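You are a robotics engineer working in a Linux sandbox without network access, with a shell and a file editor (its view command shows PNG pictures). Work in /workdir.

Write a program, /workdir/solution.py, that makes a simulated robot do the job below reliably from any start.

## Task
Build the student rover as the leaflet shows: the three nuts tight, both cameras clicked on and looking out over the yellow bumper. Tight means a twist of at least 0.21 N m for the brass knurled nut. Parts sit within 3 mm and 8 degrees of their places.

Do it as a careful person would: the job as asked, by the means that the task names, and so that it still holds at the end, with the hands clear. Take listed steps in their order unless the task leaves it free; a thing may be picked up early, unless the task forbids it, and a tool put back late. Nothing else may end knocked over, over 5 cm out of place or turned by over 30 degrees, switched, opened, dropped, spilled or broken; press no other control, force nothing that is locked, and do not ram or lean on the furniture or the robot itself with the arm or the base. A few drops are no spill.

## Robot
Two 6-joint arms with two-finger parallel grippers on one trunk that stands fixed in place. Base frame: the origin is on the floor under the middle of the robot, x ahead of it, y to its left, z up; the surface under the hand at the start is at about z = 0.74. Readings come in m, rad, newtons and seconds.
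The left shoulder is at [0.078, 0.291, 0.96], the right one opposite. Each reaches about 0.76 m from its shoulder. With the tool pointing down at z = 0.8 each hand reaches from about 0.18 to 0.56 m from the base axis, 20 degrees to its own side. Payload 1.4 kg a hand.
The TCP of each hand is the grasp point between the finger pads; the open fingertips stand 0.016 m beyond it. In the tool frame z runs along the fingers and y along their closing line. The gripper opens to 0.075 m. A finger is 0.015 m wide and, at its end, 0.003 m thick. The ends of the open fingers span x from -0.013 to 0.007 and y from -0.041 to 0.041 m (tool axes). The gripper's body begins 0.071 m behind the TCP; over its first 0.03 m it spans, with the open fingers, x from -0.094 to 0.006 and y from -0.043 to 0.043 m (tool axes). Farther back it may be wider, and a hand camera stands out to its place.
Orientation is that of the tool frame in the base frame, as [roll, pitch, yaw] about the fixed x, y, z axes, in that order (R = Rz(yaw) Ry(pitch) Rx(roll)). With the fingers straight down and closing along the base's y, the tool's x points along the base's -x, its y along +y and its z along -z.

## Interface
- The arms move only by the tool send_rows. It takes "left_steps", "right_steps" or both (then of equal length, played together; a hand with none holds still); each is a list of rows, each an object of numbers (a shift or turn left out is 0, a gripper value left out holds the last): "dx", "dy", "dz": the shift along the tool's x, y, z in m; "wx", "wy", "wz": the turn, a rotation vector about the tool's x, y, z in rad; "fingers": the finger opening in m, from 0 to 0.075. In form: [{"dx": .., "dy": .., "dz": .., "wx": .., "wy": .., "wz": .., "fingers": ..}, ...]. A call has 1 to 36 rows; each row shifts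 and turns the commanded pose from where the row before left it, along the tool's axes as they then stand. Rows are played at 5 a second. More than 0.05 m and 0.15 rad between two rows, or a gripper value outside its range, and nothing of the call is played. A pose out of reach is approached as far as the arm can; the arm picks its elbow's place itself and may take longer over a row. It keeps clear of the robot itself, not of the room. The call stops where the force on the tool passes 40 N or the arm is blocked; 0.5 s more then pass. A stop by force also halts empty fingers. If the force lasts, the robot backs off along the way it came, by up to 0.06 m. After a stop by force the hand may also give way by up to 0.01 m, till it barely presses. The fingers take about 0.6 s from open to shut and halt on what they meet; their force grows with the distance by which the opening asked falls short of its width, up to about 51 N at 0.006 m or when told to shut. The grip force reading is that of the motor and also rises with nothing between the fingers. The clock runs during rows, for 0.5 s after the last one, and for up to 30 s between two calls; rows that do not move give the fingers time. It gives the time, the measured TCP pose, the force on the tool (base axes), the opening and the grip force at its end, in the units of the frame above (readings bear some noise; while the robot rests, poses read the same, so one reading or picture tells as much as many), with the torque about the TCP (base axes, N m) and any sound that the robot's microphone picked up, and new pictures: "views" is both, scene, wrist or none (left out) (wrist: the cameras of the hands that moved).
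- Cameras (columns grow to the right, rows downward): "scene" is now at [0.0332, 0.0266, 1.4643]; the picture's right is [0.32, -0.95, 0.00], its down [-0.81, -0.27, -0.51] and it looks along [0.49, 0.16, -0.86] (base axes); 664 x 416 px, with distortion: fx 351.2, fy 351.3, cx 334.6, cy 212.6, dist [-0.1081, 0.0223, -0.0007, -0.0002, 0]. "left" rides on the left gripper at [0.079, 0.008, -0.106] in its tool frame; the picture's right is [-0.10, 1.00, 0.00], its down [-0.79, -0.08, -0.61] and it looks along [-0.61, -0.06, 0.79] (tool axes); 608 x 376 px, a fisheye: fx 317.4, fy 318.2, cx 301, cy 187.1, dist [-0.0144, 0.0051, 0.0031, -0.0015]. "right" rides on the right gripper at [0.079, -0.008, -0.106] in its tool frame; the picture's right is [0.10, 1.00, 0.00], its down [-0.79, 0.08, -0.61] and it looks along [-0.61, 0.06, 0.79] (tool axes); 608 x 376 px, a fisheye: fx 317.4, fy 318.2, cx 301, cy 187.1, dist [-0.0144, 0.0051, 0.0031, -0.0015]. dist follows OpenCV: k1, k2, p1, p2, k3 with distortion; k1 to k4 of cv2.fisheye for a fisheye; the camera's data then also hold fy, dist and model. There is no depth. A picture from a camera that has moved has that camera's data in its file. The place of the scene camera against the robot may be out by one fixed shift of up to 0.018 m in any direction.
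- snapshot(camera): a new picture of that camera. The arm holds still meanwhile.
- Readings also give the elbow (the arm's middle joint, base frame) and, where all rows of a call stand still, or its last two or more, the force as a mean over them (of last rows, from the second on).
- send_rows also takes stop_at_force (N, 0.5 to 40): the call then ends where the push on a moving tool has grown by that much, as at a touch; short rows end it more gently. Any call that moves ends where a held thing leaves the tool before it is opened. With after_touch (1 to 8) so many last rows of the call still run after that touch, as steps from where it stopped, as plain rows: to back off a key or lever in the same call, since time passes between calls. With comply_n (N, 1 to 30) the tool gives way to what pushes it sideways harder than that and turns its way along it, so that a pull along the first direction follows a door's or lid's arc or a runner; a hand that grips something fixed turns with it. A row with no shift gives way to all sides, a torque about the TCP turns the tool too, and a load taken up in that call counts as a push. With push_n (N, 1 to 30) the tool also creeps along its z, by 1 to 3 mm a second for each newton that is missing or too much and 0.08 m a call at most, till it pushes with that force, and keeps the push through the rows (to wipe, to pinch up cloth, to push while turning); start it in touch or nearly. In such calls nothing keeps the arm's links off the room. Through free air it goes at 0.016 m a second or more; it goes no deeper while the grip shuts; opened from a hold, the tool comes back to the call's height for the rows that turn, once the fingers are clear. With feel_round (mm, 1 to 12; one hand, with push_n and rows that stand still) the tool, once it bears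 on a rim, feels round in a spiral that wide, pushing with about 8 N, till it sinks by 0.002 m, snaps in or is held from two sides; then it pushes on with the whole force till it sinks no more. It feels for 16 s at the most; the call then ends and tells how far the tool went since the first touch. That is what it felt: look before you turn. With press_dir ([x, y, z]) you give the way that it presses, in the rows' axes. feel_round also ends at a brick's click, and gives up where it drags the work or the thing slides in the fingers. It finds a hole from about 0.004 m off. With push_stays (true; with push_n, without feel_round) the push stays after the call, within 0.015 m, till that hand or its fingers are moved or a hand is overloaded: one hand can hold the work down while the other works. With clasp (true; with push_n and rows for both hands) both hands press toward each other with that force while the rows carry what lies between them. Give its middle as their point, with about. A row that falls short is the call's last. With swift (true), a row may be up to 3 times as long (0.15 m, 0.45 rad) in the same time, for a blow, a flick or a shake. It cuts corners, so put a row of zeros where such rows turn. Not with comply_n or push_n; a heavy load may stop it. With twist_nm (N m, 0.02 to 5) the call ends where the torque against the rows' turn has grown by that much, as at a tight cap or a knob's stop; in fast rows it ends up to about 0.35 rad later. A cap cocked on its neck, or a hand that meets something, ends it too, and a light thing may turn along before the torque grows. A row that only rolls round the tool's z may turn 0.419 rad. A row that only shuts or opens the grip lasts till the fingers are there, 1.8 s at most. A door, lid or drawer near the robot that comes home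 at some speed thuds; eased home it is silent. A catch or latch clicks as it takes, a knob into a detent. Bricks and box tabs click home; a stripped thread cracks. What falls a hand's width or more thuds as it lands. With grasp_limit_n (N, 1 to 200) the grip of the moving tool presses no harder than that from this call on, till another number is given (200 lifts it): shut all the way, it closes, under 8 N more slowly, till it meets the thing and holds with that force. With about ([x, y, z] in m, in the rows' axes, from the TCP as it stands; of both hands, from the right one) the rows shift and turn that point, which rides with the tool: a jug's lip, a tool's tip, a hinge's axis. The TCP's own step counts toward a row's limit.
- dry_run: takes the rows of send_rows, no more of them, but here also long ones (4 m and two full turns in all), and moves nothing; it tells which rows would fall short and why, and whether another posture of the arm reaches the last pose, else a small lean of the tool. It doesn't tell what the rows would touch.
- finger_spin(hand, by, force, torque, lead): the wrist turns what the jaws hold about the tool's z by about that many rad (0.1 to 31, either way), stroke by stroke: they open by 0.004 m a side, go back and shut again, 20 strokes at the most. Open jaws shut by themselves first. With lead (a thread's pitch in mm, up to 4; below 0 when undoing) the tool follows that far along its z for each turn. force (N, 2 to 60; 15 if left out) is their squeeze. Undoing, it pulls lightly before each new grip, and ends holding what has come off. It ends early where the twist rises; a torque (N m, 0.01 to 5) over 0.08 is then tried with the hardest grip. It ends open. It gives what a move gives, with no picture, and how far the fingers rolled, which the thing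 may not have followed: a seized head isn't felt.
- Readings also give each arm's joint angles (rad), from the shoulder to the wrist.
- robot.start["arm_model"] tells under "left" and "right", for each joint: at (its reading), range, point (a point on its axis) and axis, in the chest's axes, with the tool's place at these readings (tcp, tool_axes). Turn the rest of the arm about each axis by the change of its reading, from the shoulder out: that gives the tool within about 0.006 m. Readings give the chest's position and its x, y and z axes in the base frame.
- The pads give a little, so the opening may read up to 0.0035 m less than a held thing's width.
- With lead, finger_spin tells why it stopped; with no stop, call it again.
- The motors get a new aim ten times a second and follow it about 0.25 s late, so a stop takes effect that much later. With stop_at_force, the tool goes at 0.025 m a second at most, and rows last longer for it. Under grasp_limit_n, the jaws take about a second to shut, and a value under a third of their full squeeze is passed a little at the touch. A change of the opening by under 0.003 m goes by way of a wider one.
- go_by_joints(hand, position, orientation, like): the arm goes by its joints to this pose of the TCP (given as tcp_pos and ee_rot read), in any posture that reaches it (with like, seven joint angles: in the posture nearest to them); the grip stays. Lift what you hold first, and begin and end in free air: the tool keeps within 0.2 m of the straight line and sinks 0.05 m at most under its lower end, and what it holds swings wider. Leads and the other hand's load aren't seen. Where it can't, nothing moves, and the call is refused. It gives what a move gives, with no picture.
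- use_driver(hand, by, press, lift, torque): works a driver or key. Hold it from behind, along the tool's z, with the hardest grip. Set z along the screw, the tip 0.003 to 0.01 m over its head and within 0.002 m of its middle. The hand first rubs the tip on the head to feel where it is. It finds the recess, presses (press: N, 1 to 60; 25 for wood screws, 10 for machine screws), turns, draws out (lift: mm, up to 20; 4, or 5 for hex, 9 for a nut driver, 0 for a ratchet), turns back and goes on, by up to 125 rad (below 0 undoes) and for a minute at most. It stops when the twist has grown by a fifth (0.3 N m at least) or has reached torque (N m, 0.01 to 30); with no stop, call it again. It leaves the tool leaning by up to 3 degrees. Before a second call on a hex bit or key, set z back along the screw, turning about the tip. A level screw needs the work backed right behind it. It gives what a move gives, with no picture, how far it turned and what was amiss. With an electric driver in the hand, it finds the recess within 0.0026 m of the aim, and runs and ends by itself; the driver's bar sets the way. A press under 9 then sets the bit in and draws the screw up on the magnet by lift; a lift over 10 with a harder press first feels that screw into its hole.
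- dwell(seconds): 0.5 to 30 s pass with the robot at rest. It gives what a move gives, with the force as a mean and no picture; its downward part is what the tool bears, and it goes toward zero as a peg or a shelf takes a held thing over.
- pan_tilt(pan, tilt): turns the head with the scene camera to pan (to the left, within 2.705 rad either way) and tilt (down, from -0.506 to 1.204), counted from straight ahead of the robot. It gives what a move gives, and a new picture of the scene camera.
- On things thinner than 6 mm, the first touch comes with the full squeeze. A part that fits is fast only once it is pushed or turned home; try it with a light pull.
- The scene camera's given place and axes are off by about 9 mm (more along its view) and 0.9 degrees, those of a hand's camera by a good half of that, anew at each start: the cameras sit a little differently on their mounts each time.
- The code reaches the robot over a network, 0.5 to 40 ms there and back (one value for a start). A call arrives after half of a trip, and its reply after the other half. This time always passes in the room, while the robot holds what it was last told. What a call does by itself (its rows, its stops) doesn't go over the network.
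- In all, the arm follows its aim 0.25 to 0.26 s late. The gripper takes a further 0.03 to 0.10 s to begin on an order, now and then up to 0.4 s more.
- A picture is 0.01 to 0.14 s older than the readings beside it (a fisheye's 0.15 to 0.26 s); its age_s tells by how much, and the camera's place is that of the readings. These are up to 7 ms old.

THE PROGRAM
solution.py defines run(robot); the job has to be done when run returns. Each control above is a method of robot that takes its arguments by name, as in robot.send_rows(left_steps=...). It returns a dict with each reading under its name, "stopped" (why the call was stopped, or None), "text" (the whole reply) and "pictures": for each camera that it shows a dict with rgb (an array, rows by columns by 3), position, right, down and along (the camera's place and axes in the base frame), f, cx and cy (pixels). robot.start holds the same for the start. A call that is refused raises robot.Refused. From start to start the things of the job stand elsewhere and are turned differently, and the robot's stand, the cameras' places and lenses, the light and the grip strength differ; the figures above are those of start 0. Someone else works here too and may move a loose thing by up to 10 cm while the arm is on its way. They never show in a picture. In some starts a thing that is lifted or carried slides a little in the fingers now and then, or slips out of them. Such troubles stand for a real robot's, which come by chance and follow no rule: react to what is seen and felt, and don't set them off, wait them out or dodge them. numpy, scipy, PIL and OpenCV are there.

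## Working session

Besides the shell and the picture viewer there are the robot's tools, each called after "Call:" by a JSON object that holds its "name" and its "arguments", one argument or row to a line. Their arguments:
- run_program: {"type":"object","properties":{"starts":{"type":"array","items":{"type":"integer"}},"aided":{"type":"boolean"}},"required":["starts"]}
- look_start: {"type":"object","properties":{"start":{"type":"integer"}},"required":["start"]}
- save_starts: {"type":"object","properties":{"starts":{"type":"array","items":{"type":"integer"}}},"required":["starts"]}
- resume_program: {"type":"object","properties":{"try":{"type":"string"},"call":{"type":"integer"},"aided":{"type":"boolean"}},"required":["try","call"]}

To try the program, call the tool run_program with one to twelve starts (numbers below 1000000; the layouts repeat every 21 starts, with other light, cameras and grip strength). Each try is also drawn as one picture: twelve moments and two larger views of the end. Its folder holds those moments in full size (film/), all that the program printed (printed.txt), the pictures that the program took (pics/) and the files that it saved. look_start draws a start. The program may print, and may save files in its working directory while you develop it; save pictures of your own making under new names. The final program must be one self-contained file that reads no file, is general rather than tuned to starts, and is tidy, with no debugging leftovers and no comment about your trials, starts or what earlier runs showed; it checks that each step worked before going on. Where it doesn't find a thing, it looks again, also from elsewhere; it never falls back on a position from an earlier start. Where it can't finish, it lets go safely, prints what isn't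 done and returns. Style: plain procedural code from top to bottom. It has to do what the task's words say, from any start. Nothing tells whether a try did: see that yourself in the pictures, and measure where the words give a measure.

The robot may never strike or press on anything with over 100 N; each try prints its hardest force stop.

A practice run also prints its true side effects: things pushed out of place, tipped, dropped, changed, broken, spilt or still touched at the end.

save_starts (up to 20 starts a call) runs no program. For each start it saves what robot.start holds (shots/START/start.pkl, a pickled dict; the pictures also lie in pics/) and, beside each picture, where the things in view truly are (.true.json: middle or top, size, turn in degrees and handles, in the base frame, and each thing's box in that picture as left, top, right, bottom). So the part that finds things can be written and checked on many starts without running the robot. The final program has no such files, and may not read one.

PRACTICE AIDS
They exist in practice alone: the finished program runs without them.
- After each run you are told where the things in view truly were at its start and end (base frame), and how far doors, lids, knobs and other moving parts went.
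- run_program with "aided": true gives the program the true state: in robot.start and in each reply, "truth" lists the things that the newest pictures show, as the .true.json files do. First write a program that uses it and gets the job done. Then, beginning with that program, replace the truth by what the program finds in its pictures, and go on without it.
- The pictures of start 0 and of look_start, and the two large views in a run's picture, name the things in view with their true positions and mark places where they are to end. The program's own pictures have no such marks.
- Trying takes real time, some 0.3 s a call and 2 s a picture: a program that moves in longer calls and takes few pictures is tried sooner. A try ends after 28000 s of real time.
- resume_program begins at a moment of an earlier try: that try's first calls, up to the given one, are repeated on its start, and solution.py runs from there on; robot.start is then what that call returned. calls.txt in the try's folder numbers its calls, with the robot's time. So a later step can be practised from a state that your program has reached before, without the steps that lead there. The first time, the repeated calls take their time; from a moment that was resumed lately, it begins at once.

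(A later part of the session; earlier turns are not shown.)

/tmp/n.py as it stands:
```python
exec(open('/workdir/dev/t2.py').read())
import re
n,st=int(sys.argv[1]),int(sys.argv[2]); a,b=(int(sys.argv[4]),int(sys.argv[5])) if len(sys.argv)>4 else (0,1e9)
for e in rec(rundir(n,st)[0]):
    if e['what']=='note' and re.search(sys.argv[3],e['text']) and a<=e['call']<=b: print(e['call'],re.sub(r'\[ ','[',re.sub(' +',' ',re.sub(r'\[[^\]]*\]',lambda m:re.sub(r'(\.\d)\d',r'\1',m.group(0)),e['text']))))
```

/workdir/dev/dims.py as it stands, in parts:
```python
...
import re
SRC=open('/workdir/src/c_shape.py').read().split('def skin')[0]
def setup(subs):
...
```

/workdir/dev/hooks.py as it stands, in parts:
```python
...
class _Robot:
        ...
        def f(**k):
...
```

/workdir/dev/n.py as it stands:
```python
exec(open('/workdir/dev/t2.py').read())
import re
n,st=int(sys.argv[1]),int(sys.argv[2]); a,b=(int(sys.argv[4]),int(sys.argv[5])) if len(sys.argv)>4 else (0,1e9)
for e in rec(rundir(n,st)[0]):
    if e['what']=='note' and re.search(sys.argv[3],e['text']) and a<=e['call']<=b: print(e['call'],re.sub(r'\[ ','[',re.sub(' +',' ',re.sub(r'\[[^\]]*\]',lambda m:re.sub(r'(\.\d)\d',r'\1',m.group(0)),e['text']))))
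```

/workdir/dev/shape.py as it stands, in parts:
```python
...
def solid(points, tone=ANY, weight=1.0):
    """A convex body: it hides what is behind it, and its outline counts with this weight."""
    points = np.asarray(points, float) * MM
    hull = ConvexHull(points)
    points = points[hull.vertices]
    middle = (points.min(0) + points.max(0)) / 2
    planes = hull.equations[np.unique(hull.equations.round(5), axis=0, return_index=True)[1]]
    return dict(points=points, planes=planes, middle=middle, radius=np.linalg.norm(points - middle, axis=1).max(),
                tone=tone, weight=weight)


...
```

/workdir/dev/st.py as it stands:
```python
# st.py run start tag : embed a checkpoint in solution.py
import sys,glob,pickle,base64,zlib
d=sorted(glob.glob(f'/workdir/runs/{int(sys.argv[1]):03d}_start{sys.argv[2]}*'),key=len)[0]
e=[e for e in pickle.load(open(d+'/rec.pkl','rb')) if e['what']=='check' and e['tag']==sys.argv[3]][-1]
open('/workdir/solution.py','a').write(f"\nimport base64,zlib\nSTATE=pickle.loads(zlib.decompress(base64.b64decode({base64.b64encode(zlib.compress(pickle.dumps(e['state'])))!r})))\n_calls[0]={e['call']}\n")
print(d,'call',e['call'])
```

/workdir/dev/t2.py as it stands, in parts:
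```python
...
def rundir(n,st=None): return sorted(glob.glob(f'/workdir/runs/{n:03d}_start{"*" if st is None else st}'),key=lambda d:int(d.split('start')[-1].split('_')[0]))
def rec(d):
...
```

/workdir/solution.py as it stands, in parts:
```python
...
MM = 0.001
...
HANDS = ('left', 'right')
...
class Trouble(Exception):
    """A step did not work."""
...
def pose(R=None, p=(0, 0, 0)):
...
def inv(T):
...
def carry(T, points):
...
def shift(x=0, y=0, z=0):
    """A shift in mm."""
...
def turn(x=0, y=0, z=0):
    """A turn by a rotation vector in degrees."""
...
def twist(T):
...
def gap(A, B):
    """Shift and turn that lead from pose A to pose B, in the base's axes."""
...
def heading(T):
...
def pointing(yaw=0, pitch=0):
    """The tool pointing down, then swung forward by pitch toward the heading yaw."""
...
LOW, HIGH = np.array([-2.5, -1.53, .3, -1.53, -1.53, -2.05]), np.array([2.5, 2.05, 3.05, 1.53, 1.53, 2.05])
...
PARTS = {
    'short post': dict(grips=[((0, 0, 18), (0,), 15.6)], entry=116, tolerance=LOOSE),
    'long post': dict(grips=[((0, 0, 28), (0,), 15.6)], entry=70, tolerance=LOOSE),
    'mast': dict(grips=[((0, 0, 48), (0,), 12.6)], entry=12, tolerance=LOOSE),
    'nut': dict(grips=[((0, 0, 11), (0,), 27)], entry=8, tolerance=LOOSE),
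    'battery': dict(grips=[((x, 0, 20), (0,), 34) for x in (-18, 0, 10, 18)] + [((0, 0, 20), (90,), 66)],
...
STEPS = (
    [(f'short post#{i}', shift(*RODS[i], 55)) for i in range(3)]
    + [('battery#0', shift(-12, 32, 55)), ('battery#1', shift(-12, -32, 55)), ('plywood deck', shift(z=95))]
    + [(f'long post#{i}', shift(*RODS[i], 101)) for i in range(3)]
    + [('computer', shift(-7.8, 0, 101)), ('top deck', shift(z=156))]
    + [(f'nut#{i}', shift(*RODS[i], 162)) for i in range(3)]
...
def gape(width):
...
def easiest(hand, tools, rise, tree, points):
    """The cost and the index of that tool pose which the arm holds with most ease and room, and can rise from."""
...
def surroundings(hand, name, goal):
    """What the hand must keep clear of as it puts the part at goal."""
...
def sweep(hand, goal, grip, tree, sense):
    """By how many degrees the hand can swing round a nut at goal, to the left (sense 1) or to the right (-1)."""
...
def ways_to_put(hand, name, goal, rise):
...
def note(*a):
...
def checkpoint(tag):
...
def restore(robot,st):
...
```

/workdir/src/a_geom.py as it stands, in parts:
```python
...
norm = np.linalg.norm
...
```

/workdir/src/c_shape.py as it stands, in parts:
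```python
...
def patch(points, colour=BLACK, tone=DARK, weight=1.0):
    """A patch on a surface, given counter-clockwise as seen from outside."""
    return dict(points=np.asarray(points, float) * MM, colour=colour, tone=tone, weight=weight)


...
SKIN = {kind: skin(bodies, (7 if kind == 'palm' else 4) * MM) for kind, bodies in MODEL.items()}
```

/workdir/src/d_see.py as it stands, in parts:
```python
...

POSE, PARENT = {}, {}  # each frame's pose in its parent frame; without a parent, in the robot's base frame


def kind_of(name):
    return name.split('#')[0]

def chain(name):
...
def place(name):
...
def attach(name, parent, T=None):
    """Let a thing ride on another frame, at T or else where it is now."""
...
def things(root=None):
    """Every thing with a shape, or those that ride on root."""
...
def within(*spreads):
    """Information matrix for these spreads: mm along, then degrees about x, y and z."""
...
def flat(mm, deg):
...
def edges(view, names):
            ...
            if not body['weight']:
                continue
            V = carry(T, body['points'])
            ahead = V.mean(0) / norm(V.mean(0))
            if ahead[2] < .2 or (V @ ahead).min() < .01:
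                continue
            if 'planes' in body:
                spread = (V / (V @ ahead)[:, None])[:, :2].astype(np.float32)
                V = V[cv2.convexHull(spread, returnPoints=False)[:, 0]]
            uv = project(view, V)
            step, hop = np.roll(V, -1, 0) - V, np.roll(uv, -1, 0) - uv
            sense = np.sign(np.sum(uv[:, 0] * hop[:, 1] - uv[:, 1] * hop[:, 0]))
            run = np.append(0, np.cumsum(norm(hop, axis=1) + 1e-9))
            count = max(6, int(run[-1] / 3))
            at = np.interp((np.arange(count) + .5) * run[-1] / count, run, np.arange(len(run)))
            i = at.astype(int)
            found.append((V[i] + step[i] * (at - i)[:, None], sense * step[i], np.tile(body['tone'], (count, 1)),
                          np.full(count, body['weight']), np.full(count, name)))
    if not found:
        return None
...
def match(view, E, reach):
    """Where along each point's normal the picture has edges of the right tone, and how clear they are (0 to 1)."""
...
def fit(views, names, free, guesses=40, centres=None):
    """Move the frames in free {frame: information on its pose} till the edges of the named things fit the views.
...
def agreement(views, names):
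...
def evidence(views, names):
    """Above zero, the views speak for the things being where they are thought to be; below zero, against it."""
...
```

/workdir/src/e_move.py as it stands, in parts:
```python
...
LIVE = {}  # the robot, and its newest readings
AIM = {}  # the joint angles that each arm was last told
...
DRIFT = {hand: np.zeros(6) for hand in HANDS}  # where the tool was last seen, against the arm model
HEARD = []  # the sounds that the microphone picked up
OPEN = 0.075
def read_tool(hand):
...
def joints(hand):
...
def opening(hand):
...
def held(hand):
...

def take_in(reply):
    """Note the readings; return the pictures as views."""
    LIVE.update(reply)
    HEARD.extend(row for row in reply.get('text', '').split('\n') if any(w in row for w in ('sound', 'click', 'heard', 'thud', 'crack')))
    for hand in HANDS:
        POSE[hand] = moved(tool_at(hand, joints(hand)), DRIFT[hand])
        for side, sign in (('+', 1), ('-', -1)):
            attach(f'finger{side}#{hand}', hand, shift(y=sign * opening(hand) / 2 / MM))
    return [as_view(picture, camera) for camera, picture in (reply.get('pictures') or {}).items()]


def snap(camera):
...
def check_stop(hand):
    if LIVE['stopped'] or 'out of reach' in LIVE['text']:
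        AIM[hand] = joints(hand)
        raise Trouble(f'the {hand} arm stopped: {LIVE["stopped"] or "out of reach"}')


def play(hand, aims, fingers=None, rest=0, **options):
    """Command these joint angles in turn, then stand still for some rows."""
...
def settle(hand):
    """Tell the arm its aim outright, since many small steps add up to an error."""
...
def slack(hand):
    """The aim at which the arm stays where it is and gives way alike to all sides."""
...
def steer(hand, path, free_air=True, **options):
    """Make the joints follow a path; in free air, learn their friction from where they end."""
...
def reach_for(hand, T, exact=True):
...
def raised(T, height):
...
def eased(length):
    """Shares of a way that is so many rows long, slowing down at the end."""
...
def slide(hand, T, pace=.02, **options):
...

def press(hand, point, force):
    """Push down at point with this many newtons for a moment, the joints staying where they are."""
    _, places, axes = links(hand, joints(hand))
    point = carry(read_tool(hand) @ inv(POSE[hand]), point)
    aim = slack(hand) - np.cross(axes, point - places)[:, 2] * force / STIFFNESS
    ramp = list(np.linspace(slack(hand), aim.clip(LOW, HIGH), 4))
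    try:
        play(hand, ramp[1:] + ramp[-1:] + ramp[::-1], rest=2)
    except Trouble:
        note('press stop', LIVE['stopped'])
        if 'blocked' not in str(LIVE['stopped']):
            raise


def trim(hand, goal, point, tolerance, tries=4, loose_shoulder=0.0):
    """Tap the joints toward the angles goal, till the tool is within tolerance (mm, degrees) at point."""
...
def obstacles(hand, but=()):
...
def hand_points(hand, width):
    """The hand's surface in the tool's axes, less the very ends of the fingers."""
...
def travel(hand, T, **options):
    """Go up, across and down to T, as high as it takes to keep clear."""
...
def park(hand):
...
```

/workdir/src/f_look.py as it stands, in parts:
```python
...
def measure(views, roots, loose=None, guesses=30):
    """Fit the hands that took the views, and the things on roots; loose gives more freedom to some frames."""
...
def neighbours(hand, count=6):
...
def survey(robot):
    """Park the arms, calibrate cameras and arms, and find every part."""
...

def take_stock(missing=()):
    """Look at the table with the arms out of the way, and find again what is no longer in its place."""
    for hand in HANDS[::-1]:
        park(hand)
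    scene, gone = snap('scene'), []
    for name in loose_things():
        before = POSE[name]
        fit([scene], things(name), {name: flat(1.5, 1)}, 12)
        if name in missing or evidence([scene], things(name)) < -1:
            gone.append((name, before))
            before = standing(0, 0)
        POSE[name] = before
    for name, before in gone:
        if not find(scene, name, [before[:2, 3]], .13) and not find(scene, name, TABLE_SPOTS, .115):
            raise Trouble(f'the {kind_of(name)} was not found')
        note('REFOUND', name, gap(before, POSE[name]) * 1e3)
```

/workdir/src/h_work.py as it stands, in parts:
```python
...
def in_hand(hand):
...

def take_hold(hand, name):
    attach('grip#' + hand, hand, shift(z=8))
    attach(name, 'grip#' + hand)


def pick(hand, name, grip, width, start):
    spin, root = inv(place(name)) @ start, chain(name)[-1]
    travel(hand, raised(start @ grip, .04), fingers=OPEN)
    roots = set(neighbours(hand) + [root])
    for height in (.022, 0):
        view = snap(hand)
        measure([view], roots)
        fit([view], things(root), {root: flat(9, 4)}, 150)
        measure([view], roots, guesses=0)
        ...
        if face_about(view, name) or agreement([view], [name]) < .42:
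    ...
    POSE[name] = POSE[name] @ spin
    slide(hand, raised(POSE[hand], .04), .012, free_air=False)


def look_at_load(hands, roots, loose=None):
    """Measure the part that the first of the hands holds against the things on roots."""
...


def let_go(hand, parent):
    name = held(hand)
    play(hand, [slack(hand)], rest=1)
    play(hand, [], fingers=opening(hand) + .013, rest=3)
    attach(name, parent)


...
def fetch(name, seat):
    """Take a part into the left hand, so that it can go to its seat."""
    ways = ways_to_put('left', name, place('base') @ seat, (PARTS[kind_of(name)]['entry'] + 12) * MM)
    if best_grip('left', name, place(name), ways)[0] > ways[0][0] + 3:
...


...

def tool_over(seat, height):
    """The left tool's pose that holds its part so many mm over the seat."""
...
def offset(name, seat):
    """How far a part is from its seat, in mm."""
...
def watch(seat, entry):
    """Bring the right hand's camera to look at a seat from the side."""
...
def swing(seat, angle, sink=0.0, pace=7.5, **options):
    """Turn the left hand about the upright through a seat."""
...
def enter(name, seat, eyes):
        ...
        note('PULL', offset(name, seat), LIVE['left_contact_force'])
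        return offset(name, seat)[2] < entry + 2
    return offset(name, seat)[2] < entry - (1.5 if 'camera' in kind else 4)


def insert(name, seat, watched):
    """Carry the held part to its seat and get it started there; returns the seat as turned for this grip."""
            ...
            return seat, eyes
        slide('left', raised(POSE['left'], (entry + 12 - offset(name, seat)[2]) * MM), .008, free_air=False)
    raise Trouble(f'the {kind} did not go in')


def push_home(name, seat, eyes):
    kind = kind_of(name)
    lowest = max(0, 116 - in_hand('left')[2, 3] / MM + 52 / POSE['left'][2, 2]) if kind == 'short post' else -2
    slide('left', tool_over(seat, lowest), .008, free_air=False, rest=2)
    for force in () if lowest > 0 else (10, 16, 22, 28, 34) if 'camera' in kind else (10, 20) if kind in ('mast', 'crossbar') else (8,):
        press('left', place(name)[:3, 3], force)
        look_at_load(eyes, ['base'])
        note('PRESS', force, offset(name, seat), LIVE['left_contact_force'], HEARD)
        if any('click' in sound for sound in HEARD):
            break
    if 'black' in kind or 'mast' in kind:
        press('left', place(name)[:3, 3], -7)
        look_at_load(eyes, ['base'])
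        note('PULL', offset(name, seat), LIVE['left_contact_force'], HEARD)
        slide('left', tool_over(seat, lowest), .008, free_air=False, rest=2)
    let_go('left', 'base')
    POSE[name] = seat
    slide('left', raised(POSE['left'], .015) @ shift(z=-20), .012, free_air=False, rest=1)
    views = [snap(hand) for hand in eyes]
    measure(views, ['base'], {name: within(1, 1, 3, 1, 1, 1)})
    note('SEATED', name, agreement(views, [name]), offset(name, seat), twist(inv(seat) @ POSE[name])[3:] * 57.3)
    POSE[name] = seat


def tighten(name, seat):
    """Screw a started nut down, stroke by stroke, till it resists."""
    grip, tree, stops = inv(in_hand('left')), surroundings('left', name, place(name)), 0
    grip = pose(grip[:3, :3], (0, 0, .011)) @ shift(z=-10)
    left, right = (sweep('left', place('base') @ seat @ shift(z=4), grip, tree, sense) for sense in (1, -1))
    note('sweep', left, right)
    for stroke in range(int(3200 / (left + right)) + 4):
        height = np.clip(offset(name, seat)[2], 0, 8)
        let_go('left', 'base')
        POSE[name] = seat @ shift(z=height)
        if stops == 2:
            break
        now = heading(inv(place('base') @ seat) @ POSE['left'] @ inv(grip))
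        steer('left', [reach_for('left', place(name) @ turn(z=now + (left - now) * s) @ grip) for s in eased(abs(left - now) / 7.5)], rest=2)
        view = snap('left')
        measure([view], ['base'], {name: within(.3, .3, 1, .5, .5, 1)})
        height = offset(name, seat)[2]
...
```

```bash
cd /workdir && cat > /tmp/a.py <<'E'
import sys; sys.argv[0]='n.py'
exec(open('/workdir/dev/t2.py').read())
import re
for d in rundir(18):
    R=rec(d); print('==',d[-2:]); on=False; out=[]
    for i,e in enumerate(R):
        if e['what']=='note':
            t=e['text']
            if t.startswith('PLAN nut'): head=t.split()[1]+' p'+t.split()[3]
            if t.startswith('sweep'): out=[head,t]; on=True
            if t.startswith('stroke'): h=float(re.findall(r'\[([^\]]*)\]',t)[0].split()[2])
            if on and (t.startswith('CHECK') or t.startswith('TROUB')): print(*out[:2],*out[2:4],'..',*[o for o in out[4:] if float(o.split(':')[0])<1.8][:9]); on=False
        if e['what']=='call': last=e['reply']
        if on and e['what']=='steer' and 'twist_nm' in e['kw']:
            out.append('%.1f:%.2f%s'%(h,last['left_ft_torque'][2],'S' if last['stopped'] else ''))
E
python3 /tmp/a.py
```

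```text
== 18
nut#0 p15.0 sweep 60 90 7.4:0.10 6.8:0.13 .. 1.7:0.12 1.2:0.17 0.7:0.15 0.2:0.43 0.2:-0.14S 0.1:0.04S
nut#1 p5.0 sweep 110 110 5.9:0.05 5.2:0.10 .. 1.4:0.06 0.8:0.08 0.0:0.08 -0.6:0.40 -1.4:-0.01S -1.1:0.06 -1.1:0.05 -0.8:0.03 -1.0:0.08
== 23
nut#0 p25.0 sweep 50 70 7.4:0.11 6.8:0.12 .. 1.4:0.09 1.0:0.13 0.6:0.08 0.3:0.07S 0.1:0.04S
nut#1 p10.0 sweep 110 110 7.0:0.10 6.5:0.09 .. 1.3:0.07 0.8:0.40 0.3:-0.15S 0.2:-0.20S
nut#2 p15.0 sweep 70 80 7.7:0.08 7.3:0.10 .. 1.5:0.10 0.9:0.38 0.6:0.02S 0.5:-0.16S
== 24
nut#0 p15.0 sweep 50 60 7.7:0.09 7.3:0.14 .. 1.7:0.14 1.1:0.14 0.8:0.14 0.6:0.37 0.3:0.01S 0.4:0.04S
nut#1 p10.0 sweep 110 110 6.1:0.12 5.1:0.06 .. 1.3:0.07 0.6:0.08 -0.1:0.08 -0.9:-0.03S -1.3:-0.06S
nut#2 p10.0 sweep 110 110 6.8:0.11 5.9:0.13 .. 1.4:0.09 0.7:0.10 -0.0:0.04S -0.3:-0.17S
== 25
nut#0 p25.0 sweep 50 60 7.5:0.09 7.1:0.12 .. 1.7:0.12 1.4:0.05 1.0:0.10 0.5:0.10 0.2:-0.02S 0.1:0.07S
nut#1 p15.0 sweep 90 100 7.2:0.09 6.5:0.08 .. 1.3:0.10 0.6:0.30 0.1:-0.04S 0.1:-0.02S
nut#2 p15.0 sweep 80 100 7.3:0.09 6.7:0.13 .. 1.7:0.09 1.1:0.04 0.5:-0.06S 0.3:-0.17S
== 26
nut#0 p20.0 sweep 70 70 7.5:0.07 6.9:0.10 .. 1.6:0.08 1.2:0.08 0.8:0.26 0.5:0.00S 0.4:-0.24S
== 28
nut#0 p15.0 sweep 70 90 7.6:0.08 6.9:0.09 .. 1.6:0.09 1.2:0.19 0.1:0.05S -0.0:-0.04S
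nut#1 p10.0 sweep 110 100 6.2:0.08 5.2:0.07 .. 1.5:0.07 1.0:0.06 0.2:0.13 -0.6:0.40 -1.1:-0.06S -0.8:0.05 -0.6:0.07 0.3:0.09 0.2:0.10
== 30
nut#0 p20.0 sweep 50 70 7.2:-0.09 6.9:0.12 .. 1.3:0.11 0.9:0.12 0.5:0.26 -0.1:0.29 -0.2:0.02S -0.3:0.06S
nut#1 p10.0 sweep 110 110 6.9:0.07 6.0:0.12 .. 1.5:0.09 0.7:0.09 -0.0:0.31 -0.5:0.00S -0.7:-0.10S
nut#2 p15.0 sweep 80 90 7.2:0.14 6.4:0.12 .. 1.2:0.05 0.7:0.06 0.1:0.35 -0.2:-0.17S 0.0:-0.01S
== 31
nut#0 p20.0 sweep 50 60 7.2:0.12 7.4:0.12 .. 1.7:0.08 1.3:0.11 0.9:0.12 0.7:0.18 0.2:0.63 0.2:0.03S 0.1:0.03 0.2:-0.14S
nut#1 p10.0 sweep 110 110 7.2:0.07 6.7:0.09 .. 0.9:0.06 0.8:-0.06S 0.5:0.03 0.6:0.05 0.1:0.05 0.5:0.05 0.5:0.08 0.3:0.02 0.5:0.07
nut#2 p15.0 sweep 10 110 ..
```

```bash
cd /workdir && cat > dev/stats.py <<'E'
import sys; sys.argv[0]='n.py'
exec(open('/workdir/dev/t2.py').read())
import re,collections
S=collections.defaultdict(lambda:collections.defaultdict(list))
for d in [d for n in sys.argv[1:] for d in rundir(int(n))]:
    cur=None; t0=0
    for e in rec(d):
        if e['what']!='note': continue
        t=e['text']; f=[float(x) for x in re.findall(r'(?<![#\w.])-?\d+\.?\d*',t)]
        if t.startswith('PLAN'): cur=re.match(r'PLAN ([a-z ]+?)(#| \d)',t).group(1); on=True
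        if t.startswith('bring'): on=False
        if cur is None: continue
        if t.startswith('load') and on: S[cur]['load'].append(f[0]); S[cur]['base'].append(f[1]); S[cur]['n'].append(f[2])
        if t.startswith('pick look') and on: S[cur]['pick'].append(f[0])
        if t.startswith('SEATED'): S[cur]['seat'].append(f[0]); S[cur]['dxy'].append(hypot(f[1],f[2])); S[cur]['dz'].append(f[3]); S[cur]['ang'].append(norm(f[4:7]))
        if t.startswith('CHECK put'): S[cur]['t'].append(e['t']-t0); t0=e['t']
for k,v in S.items(): print(k.ljust(13),' '.join('%s %s'%(a,'/'.join('%.3g'%x for x in np.percentile(b,[0,5,50] if a in('load','base') else [0,50] if a in('n','pick','seat') else [50] if a=='t' else [0,100] if a=='dz' else [100]))) for a,b in v.items()))
E
python3 dev/stats.py 18
```

```text
short post    pick 0.61/0.74 load 0.56/0.612/0.69 base 0.64/0.66/0.76 n 68.5/194 seat 0.37/0.625 dxy 1.02 dz -1.16/0.16 ang 0.456 t 44
battery       pick 0.68/0.81 load 0.29/0.452/0.62 base 0.49/0.556/0.65 n 488/606 seat 0.55/0.74 dxy 0.789 dz -0.1/0.71 ang 0.569 t 50.9
plywood deck  pick 0.21/0.71 load 0.62/0.63/0.695 base 0/0.1/0.585 n 0/67 seat 0.64/0.7 dxy 1.02 dz -0.33/0.12 ang 0.432 t 55.2
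long post     pick 0.53/0.63 load 0.51/0.63/0.72 base 0.61/0.67/0.75 n 42/406 seat 0.64/0.76 dxy 1.11 dz -0.61/0.65 ang 0.993 t 44.7
computer      pick 0.78/0.83 load 0.71/0.73/0.84 base 0.61/0.63/0.68 n 487/556 seat 0.84/0.875 dxy 2.03 dz -2/0.68 ang 0.858 t 65.2
top deck      pick 0.1/0.83 load 0.67/0.68/0.72 base 0.56/0.58/0.62 n 368/456 seat 0.69/0.745 dxy 0.72 dz -0.33/0.22 ang 0.274 t 61.9
nut           pick 0.01/0.62 load 0.04/0.06/0.57 base 0.49/0.65/0.76 n 319/642 t 338
black camera  pick 0.67/0.73 load 0.38/0.392/0.46 base 0.58/0.59/0.61 n 1.04e+03/1.18e+03 seat 0.44/0.46 dxy 4.33 dz -5.6/6.04 ang 1.47 t 91.4
mast          pick 0.6/0.675 load 0.7/0.71/0.78 base 0.39/0.417/0.59 n 270/570 seat 0.68/0.795 dxy 0.975 dz -0.52/0.2 ang 1.11 t 60.3
crossbar      pick 0.8/0.82 load 0.77/0.77/0.83 base 0.61/0.62/0.655 n 840/982 seat 0.77/0.8 dxy 1.18 dz 0.4/0.79 ang 0.949 t 53
white camera  pick 0.62/0.85 load 0.66/0.688/0.76 base 0.51/0.63/0.68 n 937/1.04e+03 seat 0.7/0.745 dxy 0.722 dz -0.46/0.48 ang 1.14 t 79.8
```

View /workdir/start0/pics/000_scene.png

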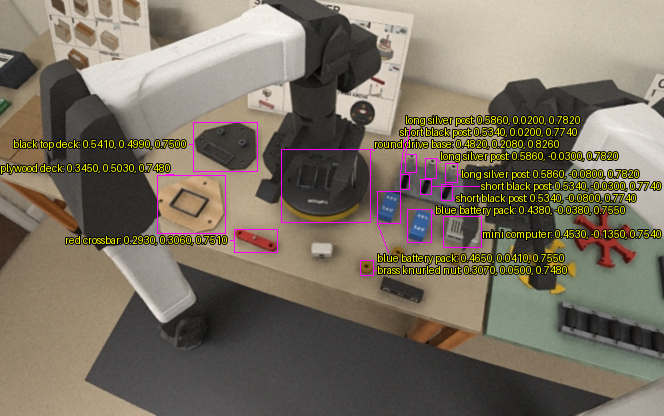

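```bash
cd /workdir && ls runs | tr '\n' ' '; echo; cat > /tmp/a.py <<'E'
import sys; sys.argv[0]='n.py'
exec(open('/workdir/dev/t2.py').read())
import re
for n in range(9,19):
  for d in rundir(n):
    if not os.path.exists(d+'/rec.pkl'): continue
    out=[];k=0
    for e in rec(d):
        if e['what']=='note':
            t=e['text']
            if t.startswith('gripped'): k+=1; t0=e['t']
            if t.startswith('pick look'): nm=t[10:18]
            if t.startswith('WIDE grip'): out.append('slide%d(%s +%.0fs)'%(k,nm,e['t']-t0))
        if e['what']=='call' and 'left the tool' in str(e['reply'].get('stopped')): out.append('OUT%d(%s +%.1fs t=%.0f)'%(k,nm,e['reply']['time_s']-t0,e['reply']['time_s']))
    print(d[-11:],k,*out[:7])
E
python3 /tmp/a.py
```

```text
002_start1 004_start4 005_start4 006_start0 006_start1 006_start3 006_start6 007_start1 008_start1 008_start2 009_start1 009_start2 010_start0 010_start3 010_start5 011_start3 011_start6 012_start1 012_start2 012_start3 012_start6 013_start3 014_start3 015_start10 015_start11 015_start13 015_start18 015_start5 015_start7 015_start8 015_start9 016_start0 017_start13 017_start18 017_start6 017_start9 018_start18 018_start23 018_start24 018_start25 018_start26 018_start28 018_start30 018_start31 
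/010_start0 0
/010_start3 0
/010_start5 0
/011_start3 10
/011_start6 5
/012_start1 11
/012_start2 13
/012_start3 11
/012_start6 2
/013_start3 1
/014_start3 0
/015_start5 0
/015_start7 0
/015_start8 0
/015_start9 0
015_start10 0
015_start11 0
015_start13 0
015_start18 0
/016_start0 0
/017_start6 9
/017_start9 4
017_start13 7
017_start18 7 slide3(short po +6s) OUT7(plywood  +2.7s t=325)
018_start18 16 OUT6(plywood  +4.1s t=305) OUT16(nut#2 0. +3.1s t=1613)
018_start23 20
018_start24 20
018_start25 19 slide5(battery# +12s)
018_start26 14
018_start28 16 slide14(nut#0 0. +7s) OUT15(nut#1 0. +295.5s t=1280)
018_start30 20 slide16(black ca +50s)
018_start31 14 OUT13(nut#1 0. +247.8s t=1346)
```

```bash
cd /workdir && mkdir -p old && cp -r src old/src018 && python3 - <<'E'
import re
def sub(f,a,b,n=1):
    s=open(f).read(); assert s.count(a)>=1,(f,a); open(f,'w').write(s.replace(a,b) if n==0 else s.replace(a,b,n))
# grazing patches
sub('src/d_see.py',"""                V = V[cv2.convexHull(spread, returnPoints=False)[:, 0]]
""","""                V = V[cv2.convexHull(spread, returnPoints=False)[:, 0]]
            elif 'finger' not in name and abs(T[:3, :3] @ body['normal'] @ ahead) < .2:
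                continue
""")
sub('src/c_shape.py',"""    return dict(points=np.asarray(points, float) * MM, colour=colour, tone=tone, weight=weight)
""","""    points = np.asarray(points, float) * MM
    return dict(points=points, normal=np.linalg.svd(points - points.mean(0))[2][2], colour=colour, tone=tone, weight=weight)
""")
sub('src/e_move.py',"""    HEARD.extend(row for row in reply.get('text', '').split('\\n') if any(w in row for w in ('sound', 'click', 'heard', 'thud', 'crack')))
""","""    HEARD.update(sound for sound in ('snap', 'click', 'crack') if sound in reply.get('text', '').partition('heard')[2].split('\\n')[0])
""")
sub('src/e_move.py',"HEARD = []  #","HEARD = set()  #")
sub('src/e_move.py',"""        AIM[hand] = joints(hand)
        raise Trouble(f'the {hand} arm stopped""","""        AIM[hand] = joints(hand)
        if 'left the tool' in str(LIVE['stopped']):
            lose_load(hand)
        raise Trouble(f'the {hand} arm stopped""")
sub('src/e_move.py',"""def take_in(reply):""","""def lose_load(hand):
    if held(hand):
        LOST.add(held(hand))
        attach(held(hand), None)


def take_in(reply):""")
sub('src/d_see.py',"""base frame


def kind_of""","""base frame
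LOST = set()  # the things that have to be found again


def kind_of""")
sub('src/e_move.py',"""def press(hand""","""def withdraw(hand, up, back=0):
    \"\"\"Raise the hand and draw it back along its fingers, by so many mm or as far as the arm can.\"\"\"
    steer(hand, [reach_for(hand, raised(POSE[hand], up * MM * s) @ shift(z=-back * s)).clip(LOW, HIGH)
                 for s in eased((up + back) / 12)], free_air=False, rest=1)


def press(hand""")
sub('src/f_look.py',"def take_stock(missing=()):","def take_stock():")
sub('src/f_look.py',"name in missing or","name in LOST or")
sub('src/f_look.py',"        note('REFOUND'","        LOST.discard(name)\n        note('REFOUND'")
s=open('src/h_work.py').read()
a=s.index('def pick('); b=s.index('def look_at_load')
s=s[:a]+'''def look_at(name, yaw):
    """Show a thing to a hand's camera, from about this heading; returns the view."""
    middle = carry(place(name), SKIN[kind_of(name)].mean(0))
    tools = [pose(None, middle) @ pointing(yaw + aside, pitch) @ shift(z=-back)
             for aside in (0, 20, -20, 40, -40) for pitch in (15, 30, 45) for back in (70, 110)]
    (cost, index), hand = min((easiest(hand, tools, .01, cKDTree(obstacles(hand)), hand_points(hand, OPEN)), hand)
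                              for hand in HANDS)
    if cost == np.inf:
        return None
    park(HANDS[hand == 'left'])
    travel(hand, tools[index], fingers=OPEN)
    view = snap(hand)
    measure([view], [other for other in neighbours(hand) if other != name])
    return view


def inspect(name, guesses):
    """Look at a part from one side after another, till one of the guesses at its pose is clearly the best."""
    scores, facing = np.zeros(len(guesses)), (heading(guesses[0]) + 90) % 180 - 90
    for side in (0, 70, -70):
        view = look_at(name, facing + side)
        for i in range(len(guesses)) if view else ():
            POSE[name] = guesses[i]
            fit([view], [name], {name: flat(5, 4)}, 100)
            guesses[i] = POSE[name]
            scores[i] += evidence([view], [name])
        POSE[name] = guesses[scores.argmax()]
        note('inspect', name, view and view['frame'], scores, heading(POSE[name]))
        if scores.max() > max(0, np.sort(scores)[-2] + 4):
            break
    park('right')
    if scores.max() <= 0:
        raise Trouble(f'the {kind_of(name)} is not where it was')


def approach(hand, name, grip, width):
    """Put the open fingers round a part."""
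    root = chain(name)[-1]
    travel(hand, raised(place(name) @ grip, .04), fingers=OPEN)
    for height in (.022, 0):
        view = snap(hand)
        measure([view], neighbours(hand) + [root])
        fit([view], things(root), {root: flat(9, 4)}, 150)
        measure([view], neighbours(hand) + [root], guesses=0)
        note('pick look', name, agreement([view], [name]), DRIFT[hand] * 1e3)
        if agreement([view], [name]) < .4:
            raise Trouble(f'the {kind_of(name)} is not where it was')
        T = raised(place(name) @ grip, height)
        slide(hand, T, .012, fingers=OPEN if height else gape(width), rest=1)
        trim(hand, reach_for(hand, T), T[:3, 3], (1.5, 1.5, 4, 3, 3, 4) if height else (.8, .8, 1.2, 1.2, 1.2, 3))
    note('at grip', gap(T, POSE[hand]) * 1e3)


def pick(hand, name, grip, width, start):
    """Grip a part and lift it; start is its pose, as turned for this grip."""
    attach(name, PARENT.get(name), inv(place(PARENT.get(name))) @ start)
    approach(hand, name, grip, width)
    lift = max(40, PARTS[kind_of(name)]['entry'] + 12) if PARENT[name] == 'base' else 40
    play(hand, [slack(hand)], fingers=width + .003, rest=1)
    play(hand, [], fingers=0, rest=4, grasp_limit_n=200)
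    view = snap(hand)
    attach(name, None)
    measure([view], neighbours(hand, 7) + [name], {name: within(1.5, 1.5, .1, .7, .7, 3)})
    note('gripped', opening(hand) * 1e3, LIVE[hand + '_gripper_force'], agreement([view], [name]), twist(inv(grip) @ inv(place(name)) @ POSE[hand]) * 1e3)
    if not -.0035 < opening(hand) - width < .002 or opening(hand) < .0008:
        raise Trouble(f'the fingers missed the {kind_of(name)}')
    attach('grip#' + hand, hand, shift(z=8))
    attach(name, 'grip#' + hand)
    withdraw(hand, lift)


'''+s[b:]
a=s.index('def take_hold'); b=s.index('def look_at(name')
s=s[:a]+s[b:]
s=s.replace("    slide(hand, raised(POSE[hand], .04), .012, free_air=False)\n","    withdraw(hand, 40)\n")
s=s.replace('''    ways = ways_to_put('left', name, place('base') @ seat, (P''','''    if kind_of(name) in ('computer', 'black camera', 'white camera') and PARENT.get(name) is None:
        inspect(name, [POSE[name], POSE[name] @ turn(z=180)])
    ways = ways_to_put('left', name, place('base') @ seat, (P''')
s=s.replace('''        return offset(name, seat)[2] < entry + 2
    return offset(name, seat)[2] < entry - (1.5 if 'camera' in kind else 4)
''','''    *aside, height = offset(name, seat)
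    return norm(aside) < 4 and height < entry - (-2 if kind == 'nut' else 1.5 if 'camera' in kind else 4)
''')
s=s.replace("""        slide('left', raised(POSE['left'], (entry + 12 - offset(name, seat)[2]) * MM), .008, free_air=False)
""","""        withdraw('left', max(2, entry + 12 - offset(name, seat)[2]))
""")
a=s.index('def push_home')
s=s[:a]+'''def push_home(name, seat, eyes):
    """Lower a started part onto its seat, press it on and let it go."""
    kind = kind_of(name)
    lowest = max(0, 116 - in_hand('left')[2, 3] / MM + 52 / POSE['left'][2, 2]) if kind == 'short post' else -2
    slide('left', tool_over(seat, lowest), .008, free_air=False, rest=2)
    if 'camera' in kind:
        for force in (10, 15, 20, 26, 32):
            if not HEARD & {'snap', 'click'}:
                press('left', place(name)[:3, 3], force)
                note('PRESS', force, offset(name, seat), LIVE['left_contact_force'], HEARD)
        if not HEARD & {'snap', 'click'}:
            raise Trouble(f'the {kind} did not click on')
    elif lowest <= 0:
        press('left', place(name)[:3, 3], 8)
    let_go('left', 'base')
    POSE[name] = seat
    withdraw('left', 15, 20)


def check_seat(name, seat, eyes):
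    """See that a part sits in its place; in doubt, the right hand takes a second look."""
    for second in (False, True):
        if second:
            watch(seat, 0)
        POSE[name] = seat
        views = [snap(hand) for hand in (HANDS if second else eyes)]
        measure(views, ['base'], {name: within(1, 1, 2, 1, 1, 1)})
        miss = twist(inv(seat) @ POSE[name])
        note('SEATED', name, agreement(views, [name]), offset(name, seat), miss[3:] * 57.3)
        if agreement(views, [name]) > .33 and norm(miss[:3]) < 3 * MM and norm(miss[3:]) < radians(5):
            POSE[name] = seat
            return
    raise Trouble(f'the {kind_of(name)} does not sit in its place')


def withstands_twist(seat):
    """Turn the gripped nut on by a few degrees; returns whether its twist rises to TIGHT."""
    lead = 1.5
    for count in range(6):
        swing(seat, -lead)
        torque = LIVE['left_ft_torque'][2]
        note('twist', lead, torque, heading(read_tool('left') @ turn(y=180)), LIVE['left_contact_force'])
        if torque > TIGHT or (count and torque < .17):
            break
        lead = min(lead + (TIGHT + .1 - torque) / .3, 4.5)
    return torque > TIGHT


def tighten(name, seat):
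    """Screw down a started nut that stands between the open fingers, stroke by stroke, till it is tight."""
    grip = shift(z=11) @ pose((inv(place('base') @ seat) @ POSE['left'])[:3, :3]) @ shift(z=-10)
    tree, height = surroundings('left', name, place(name)), np.clip(offset(name, seat)[2], 0, 8)
    left, right = (sweep('left', place('base') @ seat @ shift(z=4), grip, tree, sense) for sense in (1, -1))
    middle, longest, turned_by = (left - right) / 2, min(left + right, 150), 0
    note('sweep', left, right)
    while turned_by < 9 * 360 and longest:
        stroke = min(max(45, (height - .7) / THREAD * 360), longest)
        POSE[name] = seat @ shift(z=height)
        now, first = heading(inv(place(name)) @ POSE['left'] @ inv(grip)), middle + stroke / 2
        steer('left', [reach_for('left', place(name) @ turn(z=now + (first - now) * s) @ grip)
                       for s in eased(abs(first - now) / 7.5)], free_air=False)
        settle('left')
        view = snap('left')
        measure([view], ['base'], {name: within(.3, .3, 1, .5, .5, 1)})
        height, T = np.clip(offset(name, seat)[2], 0, 8), place(name) @ turn(z=first) @ grip
        note('stroke', round(stroke), offset(name, seat), agreement([view], [name]), agreement([view], things('base')), gap(T, POSE['left']) * 1e3)
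        if agreement([view], [name]) < .22 or evidence([view], things('base')) < 0:
            raise Trouble('the nut is not where it was')
        trim('left', reach_for('left', T), place(name)[:3, 3], (1.5, 1.5, 2, 3, 3, 15))
        play('left', [slack('left')], fingers=0, rest=4, grasp_limit_n=200 if height < 1.2 else 25)
        tight = height < 1.2 and withstands_twist(seat)
        if not tight:
            swing(seat, -stroke, stroke / 360 * THREAD, grasp_limit_n=25)
            note('end', LIVE['left_ft_torque'][2], LIVE['left_gripper_force'], opening('left') * 1e3, LIVE['left_contact_force'])
        open_up('left')
        if 'crack' in HEARD:
            break
        if tight:
            snap('left')
            note('stroke done')
            POSE[name] = seat
            return withdraw('left', 15, 20)
        height, turned_by = max(0, height - stroke / 360 * THREAD), turned_by + stroke
    raise Trouble('the nut does not get tight')


def install(name, seat, watched):
    """Do one step of the leaflet, or what is left of it."""
    nut = kind_of(name) == 'nut'
    if nut and PARENT.get(name) == 'base':
        _, grip, width, goal = ways_to_put('left', name, place(name), .04)[0]
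        POSE[name] = inv(place('base')) @ goal
        approach('left', name, grip, width)
        return tighten(name, seat)
    if held('left') != name:
        fetch(name, seat)
    checkpoint('picked ' + name)
    HEARD.clear()
    seat, eyes = insert(name, seat, watched or name in ('top deck', 'crossbar', 'white camera', 'black camera'))
    if nut:
        let_go('left', 'base')
        park('right')
        tighten(name, seat)
    else:
        push_home(name, seat, eyes)
        check_seat(name, seat, eyes)
        park('right')
    checkpoint('put ' + name)


def get_clear():
    """After a mishap, open the empty hands and raise both, drawing a held part off the rover."""
    for hand in HANDS:
        play(hand, [slack(hand)], rest=5)
        if opening(hand) < .0008:
            lose_load(hand)
        name, up = held(hand), 25
        if not name:
            open_up(hand)
        elif norm(offset(name, dict(STEPS)[name])[:2]) < 8:
            up = max(10, PARTS[kind_of(name)]['entry'] + 12 - offset(name, dict(STEPS)[name])[2])
        if POSE[hand][2, 3] < 1.08:
            withdraw(hand, up)


def see_through(name, seat):
    """Try a step till it has worked; returns whether it has."""
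    for attempt in range(5):
        try:
            if attempt:
                get_clear()
                take_stock()
            install(name, seat, attempt > 0)
            return True
        except (Trouble, LIVE['robot'].Refused) as trouble:
            print(f'{kind_of(name)}: {trouble}')
            note('TROUBLE', name, trouble, [f.name for f in traceback.extract_tb(trouble.__traceback__)][2:])
    return False
'''
s=s.replace('''def let_go(hand, parent):
    name = held(hand)
    play(hand, [slack(hand)], rest=1)
    play(hand, [], fingers=opening(hand) + .013, rest=3)
    attach(name, parent)
''','''def open_up(hand):
    play(hand, [slack(hand)], rest=1)
    play(hand, [], fingers=opening(hand) + .013, rest=2)


def let_go(hand, parent):
    open_up(hand)
    attach(held(hand), parent)
''')
s=s.replace('''def tool_over(''','''THREAD = 1.25  # mm per turn
TIGHT = 0.45  # N m as read; of this, up to 0.15 is the wrist's own friction


def tool_over(''')
open('src/h_work.py','w').write(s)
E
cat > dev/x1.py <<'E'
def experiment(robot):
    survey(robot); checkpoint('survey')
    for name,seat in STEPS:
        if not see_through(name,seat): note('GAVE UP',name); break
E
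cat > dev/x2.py <<'E'
def experiment(robot):
    restore(robot,STATE)
    names=[n for n,_ in STEPS]
    for name,seat in STEPS[names.index(FROM):names.index(TO)+1]:
        if name in SKIP: continue
        if not see_through(name,seat): note('GAVE UP',name); break
E
cat > dev/res.sh <<'E'
#!/bin/sh
# res.sh run start tag from to skip
cd /workdir; ./mk.sh ${X:-x2}; echo "FROM,TO,SKIP='$4','$5','$6'" >> solution.py; python3 dev/st.py $1 $2 "$3"
E
chmod +x dev/res.sh; dev/res.sh 18 25 'put top deck' 'nut#0' 'white camera' 'nut#2'; python3 - <<'E'
import pickle
R=pickle.load(open('/workdir/runs/018_start25/rec.pkl','rb'))
for e in R:
    if e['what']=='call' and 'heard' in e['reply'].get('text',''): print([l for l in e['reply']['text'].split('\n') if 'heard' in l], [k for k in e['reply'] if not k.startswith(('left','right'))])
E
```

```text
/workdir/runs/018_start25 call 467
['heard: snap'] ['stopped', 'text', 'time_s', 'chest position', 'chest axes', 'head pan, tilt', 'heard', 'truth']
```

```bash
cd /workdir && python3 - <<'E'
import pickle
R=pickle.load(open('/workdir/runs/018_start25/rec.pkl','rb'))
print({repr(e['reply'].get('heard')) for e in R if e['what']=='call'})
s=open('src/e_move.py').read()
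s=s.replace("""if sound in reply.get('text', '').partition('heard')[2].split('\\n')[0])""","if sound in str(reply.get('heard')))")
open('src/e_move.py','w').write(s)
E
cat > dev/x3.py <<'E'
def experiment(robot):
    restore(robot,STATE)
    for name,seat in STEPS[11:14]+STEPS[11:12]+STEPS[14:]:
        if not see_through(name,seat): note('GAVE UP',name); break
E
X=x3 dev/res.sh 18 25 'put top deck'
```

```text
{"'snap'", 'None'}
/workdir/runs/018_start25 call 467
```

Call:
{"name": "resume_program", "arguments": {
  "try": "018_start25",
  "call": 467,
  "aided": true
}}

```text
start 25: the program ran to its end; ended at 1926 s after 871 calls; force stops 0; side effects: none; picture: runs/019_start25/film.png
truly, at the start (base frame, m): round drive base middle [0.485, 0.219, 0.826], turned -97.0 degrees; blue battery pack middle [0.462, 0.041, 0.755], turned -96.0 degrees; blue battery pack middle [0.433, -0.018, 0.755], turned -91.0 degrees; short black post middle [0.534, 0.02, 0.774], turned -90.0 degrees; long silver post middle [0.586, 0.02, 0.782], turned -90.0 degrees; short black post middle [0.534, -0.03, 0.774], turned -90.0 degrees; long silver post middle [0.586, -0.03, 0.782], turned -90.0 degrees; short black post middle [0.534, -0.08, 0.774], turned -90.0 degrees; long silver post middle [0.586, -0.08, 0.782], turned -90.0 degrees; plywood deck middle [0.339, 0.501, 0.748], turned -93.0 degrees; mini computer middle [0.454, -0.101, 0.754], turned -83.0 degrees; black top deck middle [0.538, 0.455, 0.75], turned -88.0 degrees; mast rod middle [0.534, -0.13, 0.789], turned -90.0 degrees; mast rod middle [0.586, -0.13, 0.789], turned -90.0 degrees; red crossbar middle [0.306, 0.251, 0.751], turned -79.0 degrees; brass knurled nut middle [0.353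, 0.044, 0.748], turned 166.0 degrees
truly, at the end (base frame, m): round drive base middle [0.485, 0.219, 0.826], turned -97.0 degrees; short black post middle [0.445, 0.149, 0.815], turned -67.0 degrees; long silver post middle [0.446, 0.148, 0.868], turned -68.0 degrees; plywood deck middle [0.489, 0.218, 0.843], turned -98.0 degrees; black top deck middle [0.49, 0.218, 0.906], turned -97.0 degrees; mast rod middle [0.495, 0.177, 0.951], turned -67.0 degrees; mast rod middle [0.504, 0.257, 0.951], turned -56.0 degrees; red crossbar middle [0.5, 0.217, 0.997], turned -97.0 degrees; brass knurled nut middle [0.543, 0.212, 0.91], turned 159.0 degrees; brass knurled nut middle [0.446, 0.149, 0.91], turned -166.0 degrees; brass knurled nut middle [0.465, 0.297, 0.91], turned -157.0 degrees; stereo camera middle [0.442, 0.224, 0.915], turned -98.0 degrees; white mast camera middle [0.5, 0.217, 1.017], turned -97.0 degrees; yellow cover plate middle [0.44, -0.325, 0.747], turned -90.0 degrees; black roller middle [0.32, -0.384, 0.756], turned -90.0 degrees; black roller middle [0.32, -0.43, 0.756], turned -90.0 degrees
```

```bash
cd /workdir; python3 dev/n.py 19 25 'TROUB|GAVE|CRASH|inspect|PRESS|SEATED|sweep|WIDE|REFUS|CHECK put'; python3 dev/nut.py 19 25 560 680 'stroke|twist|end' | sed 's/B (.*//' | cut -c1-150 | tail -32
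```

```text
503 sweep 110 0
717 CHECK put nut#0 cpu 16 real 922
747 sweep 180 0
904 CHECK put nut#1 cpu 29 real 1658
943 sweep 170 10
1108 CHECK put nut#2 cpu 42 real 2422
1115 sweep 60 60
1130 inspect black camera left camera [66.1 104.6] -20.03
1162 PRESS 10 [-0.0 -1.0 -0.8] [-4.1, 1.4, -2.9] {'snap'}
1167 WIDE black camera [0.3 -1.0 -17.4 37.8 -30.2 -9.6]
1167 SEATED black camera 0.59 [0.3 -0.8 -16.9] [2.7 -1.7 -0.5]
1171 SEATED black camera 0.54 [1.8 0.8 -1.3] [0.9 0.8 -0.0]
1173 CHECK put black camera cpu 52 real 2546
1210 SEATED mast#0 0.81 [1.0 -0.1 0.0] [0.1 0.7 -0.0]
1210 CHECK put mast#0 cpu 55 real 2611
1240 SEATED mast#1 0.79 [0.4 -0.6 -0.1] [0.0 0.9 0.0]
1240 CHECK put mast#1 cpu 58 real 2673
1283 SEATED crossbar 0.8 [0.3 -0.0 0.5] [-0.1 -0.6 -0.5]
1285 CHECK put crossbar cpu 64 real 2749
1288 inspect white camera left camera [58.2 48.2] -32.22
1331 PRESS 10 [-0.0 -1.0 0.1] [-4.3, 0.9, -3.1] {'snap'}
1336 SEATED white camera 0.68 [0.1 -0.1 -0.0] [-0.3 0.2 0.0]
1338 CHECK put white camera cpu 69 real 2835
575 stroke 110 [-0.1 0.1 3.9] 0.55 0.77 [-0.4 1.7 0.6 -1.7 6.7 1.7] | N ([0.543, 0.212, 0.914], 109) 
578 end 0.08 23.6 26.6 [-11.3, 0.3, -0.2] | N ([0.543, 0.212, 0.914], 0) 
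583 stroke 110 [-0.2 0.0 3.5] 0.55 0.76 [-0.6 1.2 0.7 -3.4 10.7 2.0] | N ([0.543, 0.212, 0.913], 110) 
586 end 0.12 23.4 27.0 [-10.8, 0.6, -0.7] | N ([0.543, 0.212, 0.913], 0) 
591 stroke 110 [-0.2 0.0 3.1] 0.59 0.77 [0.6 1.8 1.6 -4.8 4.7 5.5 ] | N ([0.543, 0.212, 0.913], 108) 
596 end 0.12 23.1 26.6 [-11.0, 0.6, 1.3] | N ([0.543, 0.212, 0.913], 0) 
601 stroke 110 [-0.1 0.0 2.7] 0.55 0.76 [-1.1 2.1 0.1 -4.1 13.1 6.7] | N ([0.543, 0.212, 0.913], 110) 
604 end 0.11 23.3 27.0 [-11.5, 1.8, -0.2] | N ([0.543, 0.212, 0.913], 0) 
609 stroke 110 [-0.2 0.0 2.4] 0.58 0.77 [-0.2 1.9 1.4 -2.4 11.6 8.1] | N ([0.543, 0.212, 0.912], 110) 
612 end 0.09 23.1 26.6 [-11.6, -0.1, -0.4] | N ([0.543, 0.212, 0.912], 0) 
617 stroke 110 [-0.1 0.0 2.0] 0.58 0.77 [0.0 2.2 0.4 -2.7 6.8 4.8] | N ([0.543, 0.212, 0.912], 108) 
620 end 0.1 24.0 26.6 [-11.3, 0.7, 0.0] | N ([0.543, 0.212, 0.912], 0) 
625 stroke 110 [-0.1 0.0 1.6] 0.56 0.76 [-1. 1.7 0.8 -5.5 8.3 1.8] | N ([0.543, 0.212, 0.911], 110) 
628 end 0.13 23.4 27.0 [-9.9, 0.6, 0.1] | N ([0.543, 0.212, 0.911], 0) 
633 stroke 110 [-0.2 0.0 1.2] 0.57 0.77 [-0.8 2.1 1.5 -2.6 3.2 4.9] | N ([0.543, 0.212, 0.911], 108) 
636 end 0.1 23.4 26.6 [-12.9, 1.0, -0.6] | N ([0.543, 0.212, 0.911], 0) 
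641 stroke 52 [-0.1 0.3 0.6] 0.59 0.77 [-0.1 1.5 1.0 -0.4 6.1 4.8] | N ([0.543, 0.212, 0.911], 108) 
646 twist 1.5 0.09 13.9 [7.7, -1.5, 1.3] | N ([0.543, 0.212, 0.911], 0) 
647 twist 3.03 0.11 11.32 [7.5, -2.4, 1.4] | N ([0.543, 0.212, 0.911], 0) 
648 end 0.11 26.6 26.6 [-9.2, 1.4, 0.3] | N ([0.543, 0.212, 0.911], 0) 
653 stroke 45 [-0.1 0.2 0.4] 0.54 0.77 [-0.1 2.5 0.5 -1.0 8.3 1.3] | N ([0.543, 0.212, 0.911], 56) 
659 twist 1.5 0.13 9.83 [4.9, -0.2, -0.2] | N ([0.543, 0.212, 0.911], 0) 
660 twist 2.9 0.09 7.6 [7.1, -1.8, 1.2] | N ([0.543, 0.212, 0.911], 0) 
661 end 0.07 26.1 26.6 [-6.7, 0.1, 0.3] | N ([0.543, 0.212, 0.911], 0) 
666 stroke 45 [-0.1 0.3 0.3] 0.54 0.77 [-0.5 2.5 -0.1 4.0 8.3 3.6] | N ([0.543, 0.212, 0.91], 48) 
669 twist 1.5 0.14 10.0 [7.8, -1.4, 0.5] | N ([0.543, 0.212, 0.91], 0) 
670 twist 2.87 0.13 7.43 [9.4, -2.1, 2.6] | N ([0.543, 0.212, 0.91], 0) 
671 end 0.14 26.2 26.6 [-11.2, -0.4, -0.6] | N ([0.543, 0.212, 0.91], 0) 
676 stroke 45 [-0.1 0.3 0.0] 0.57 0.77 [0.2 0.9 0.8 -0.2 7.9 -2.7] | N ([0.543, 0.212, 0.91], 48) 
678 twist 1.5 0.11 10.06 [6.4, -2.0, 0.0] | N ([0.543, 0.212, 0.91], 0) 
679 twist 2.97 0.12 7.6 [7.8, -2.2, 0.6] | N ([0.543, 0.212, 0.91], 0) 
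680 end 0.13 25.4 26.6 [-10.0, 0.7, 0.2] | N ([0.543, 0.212, 0.91], 0) 
```

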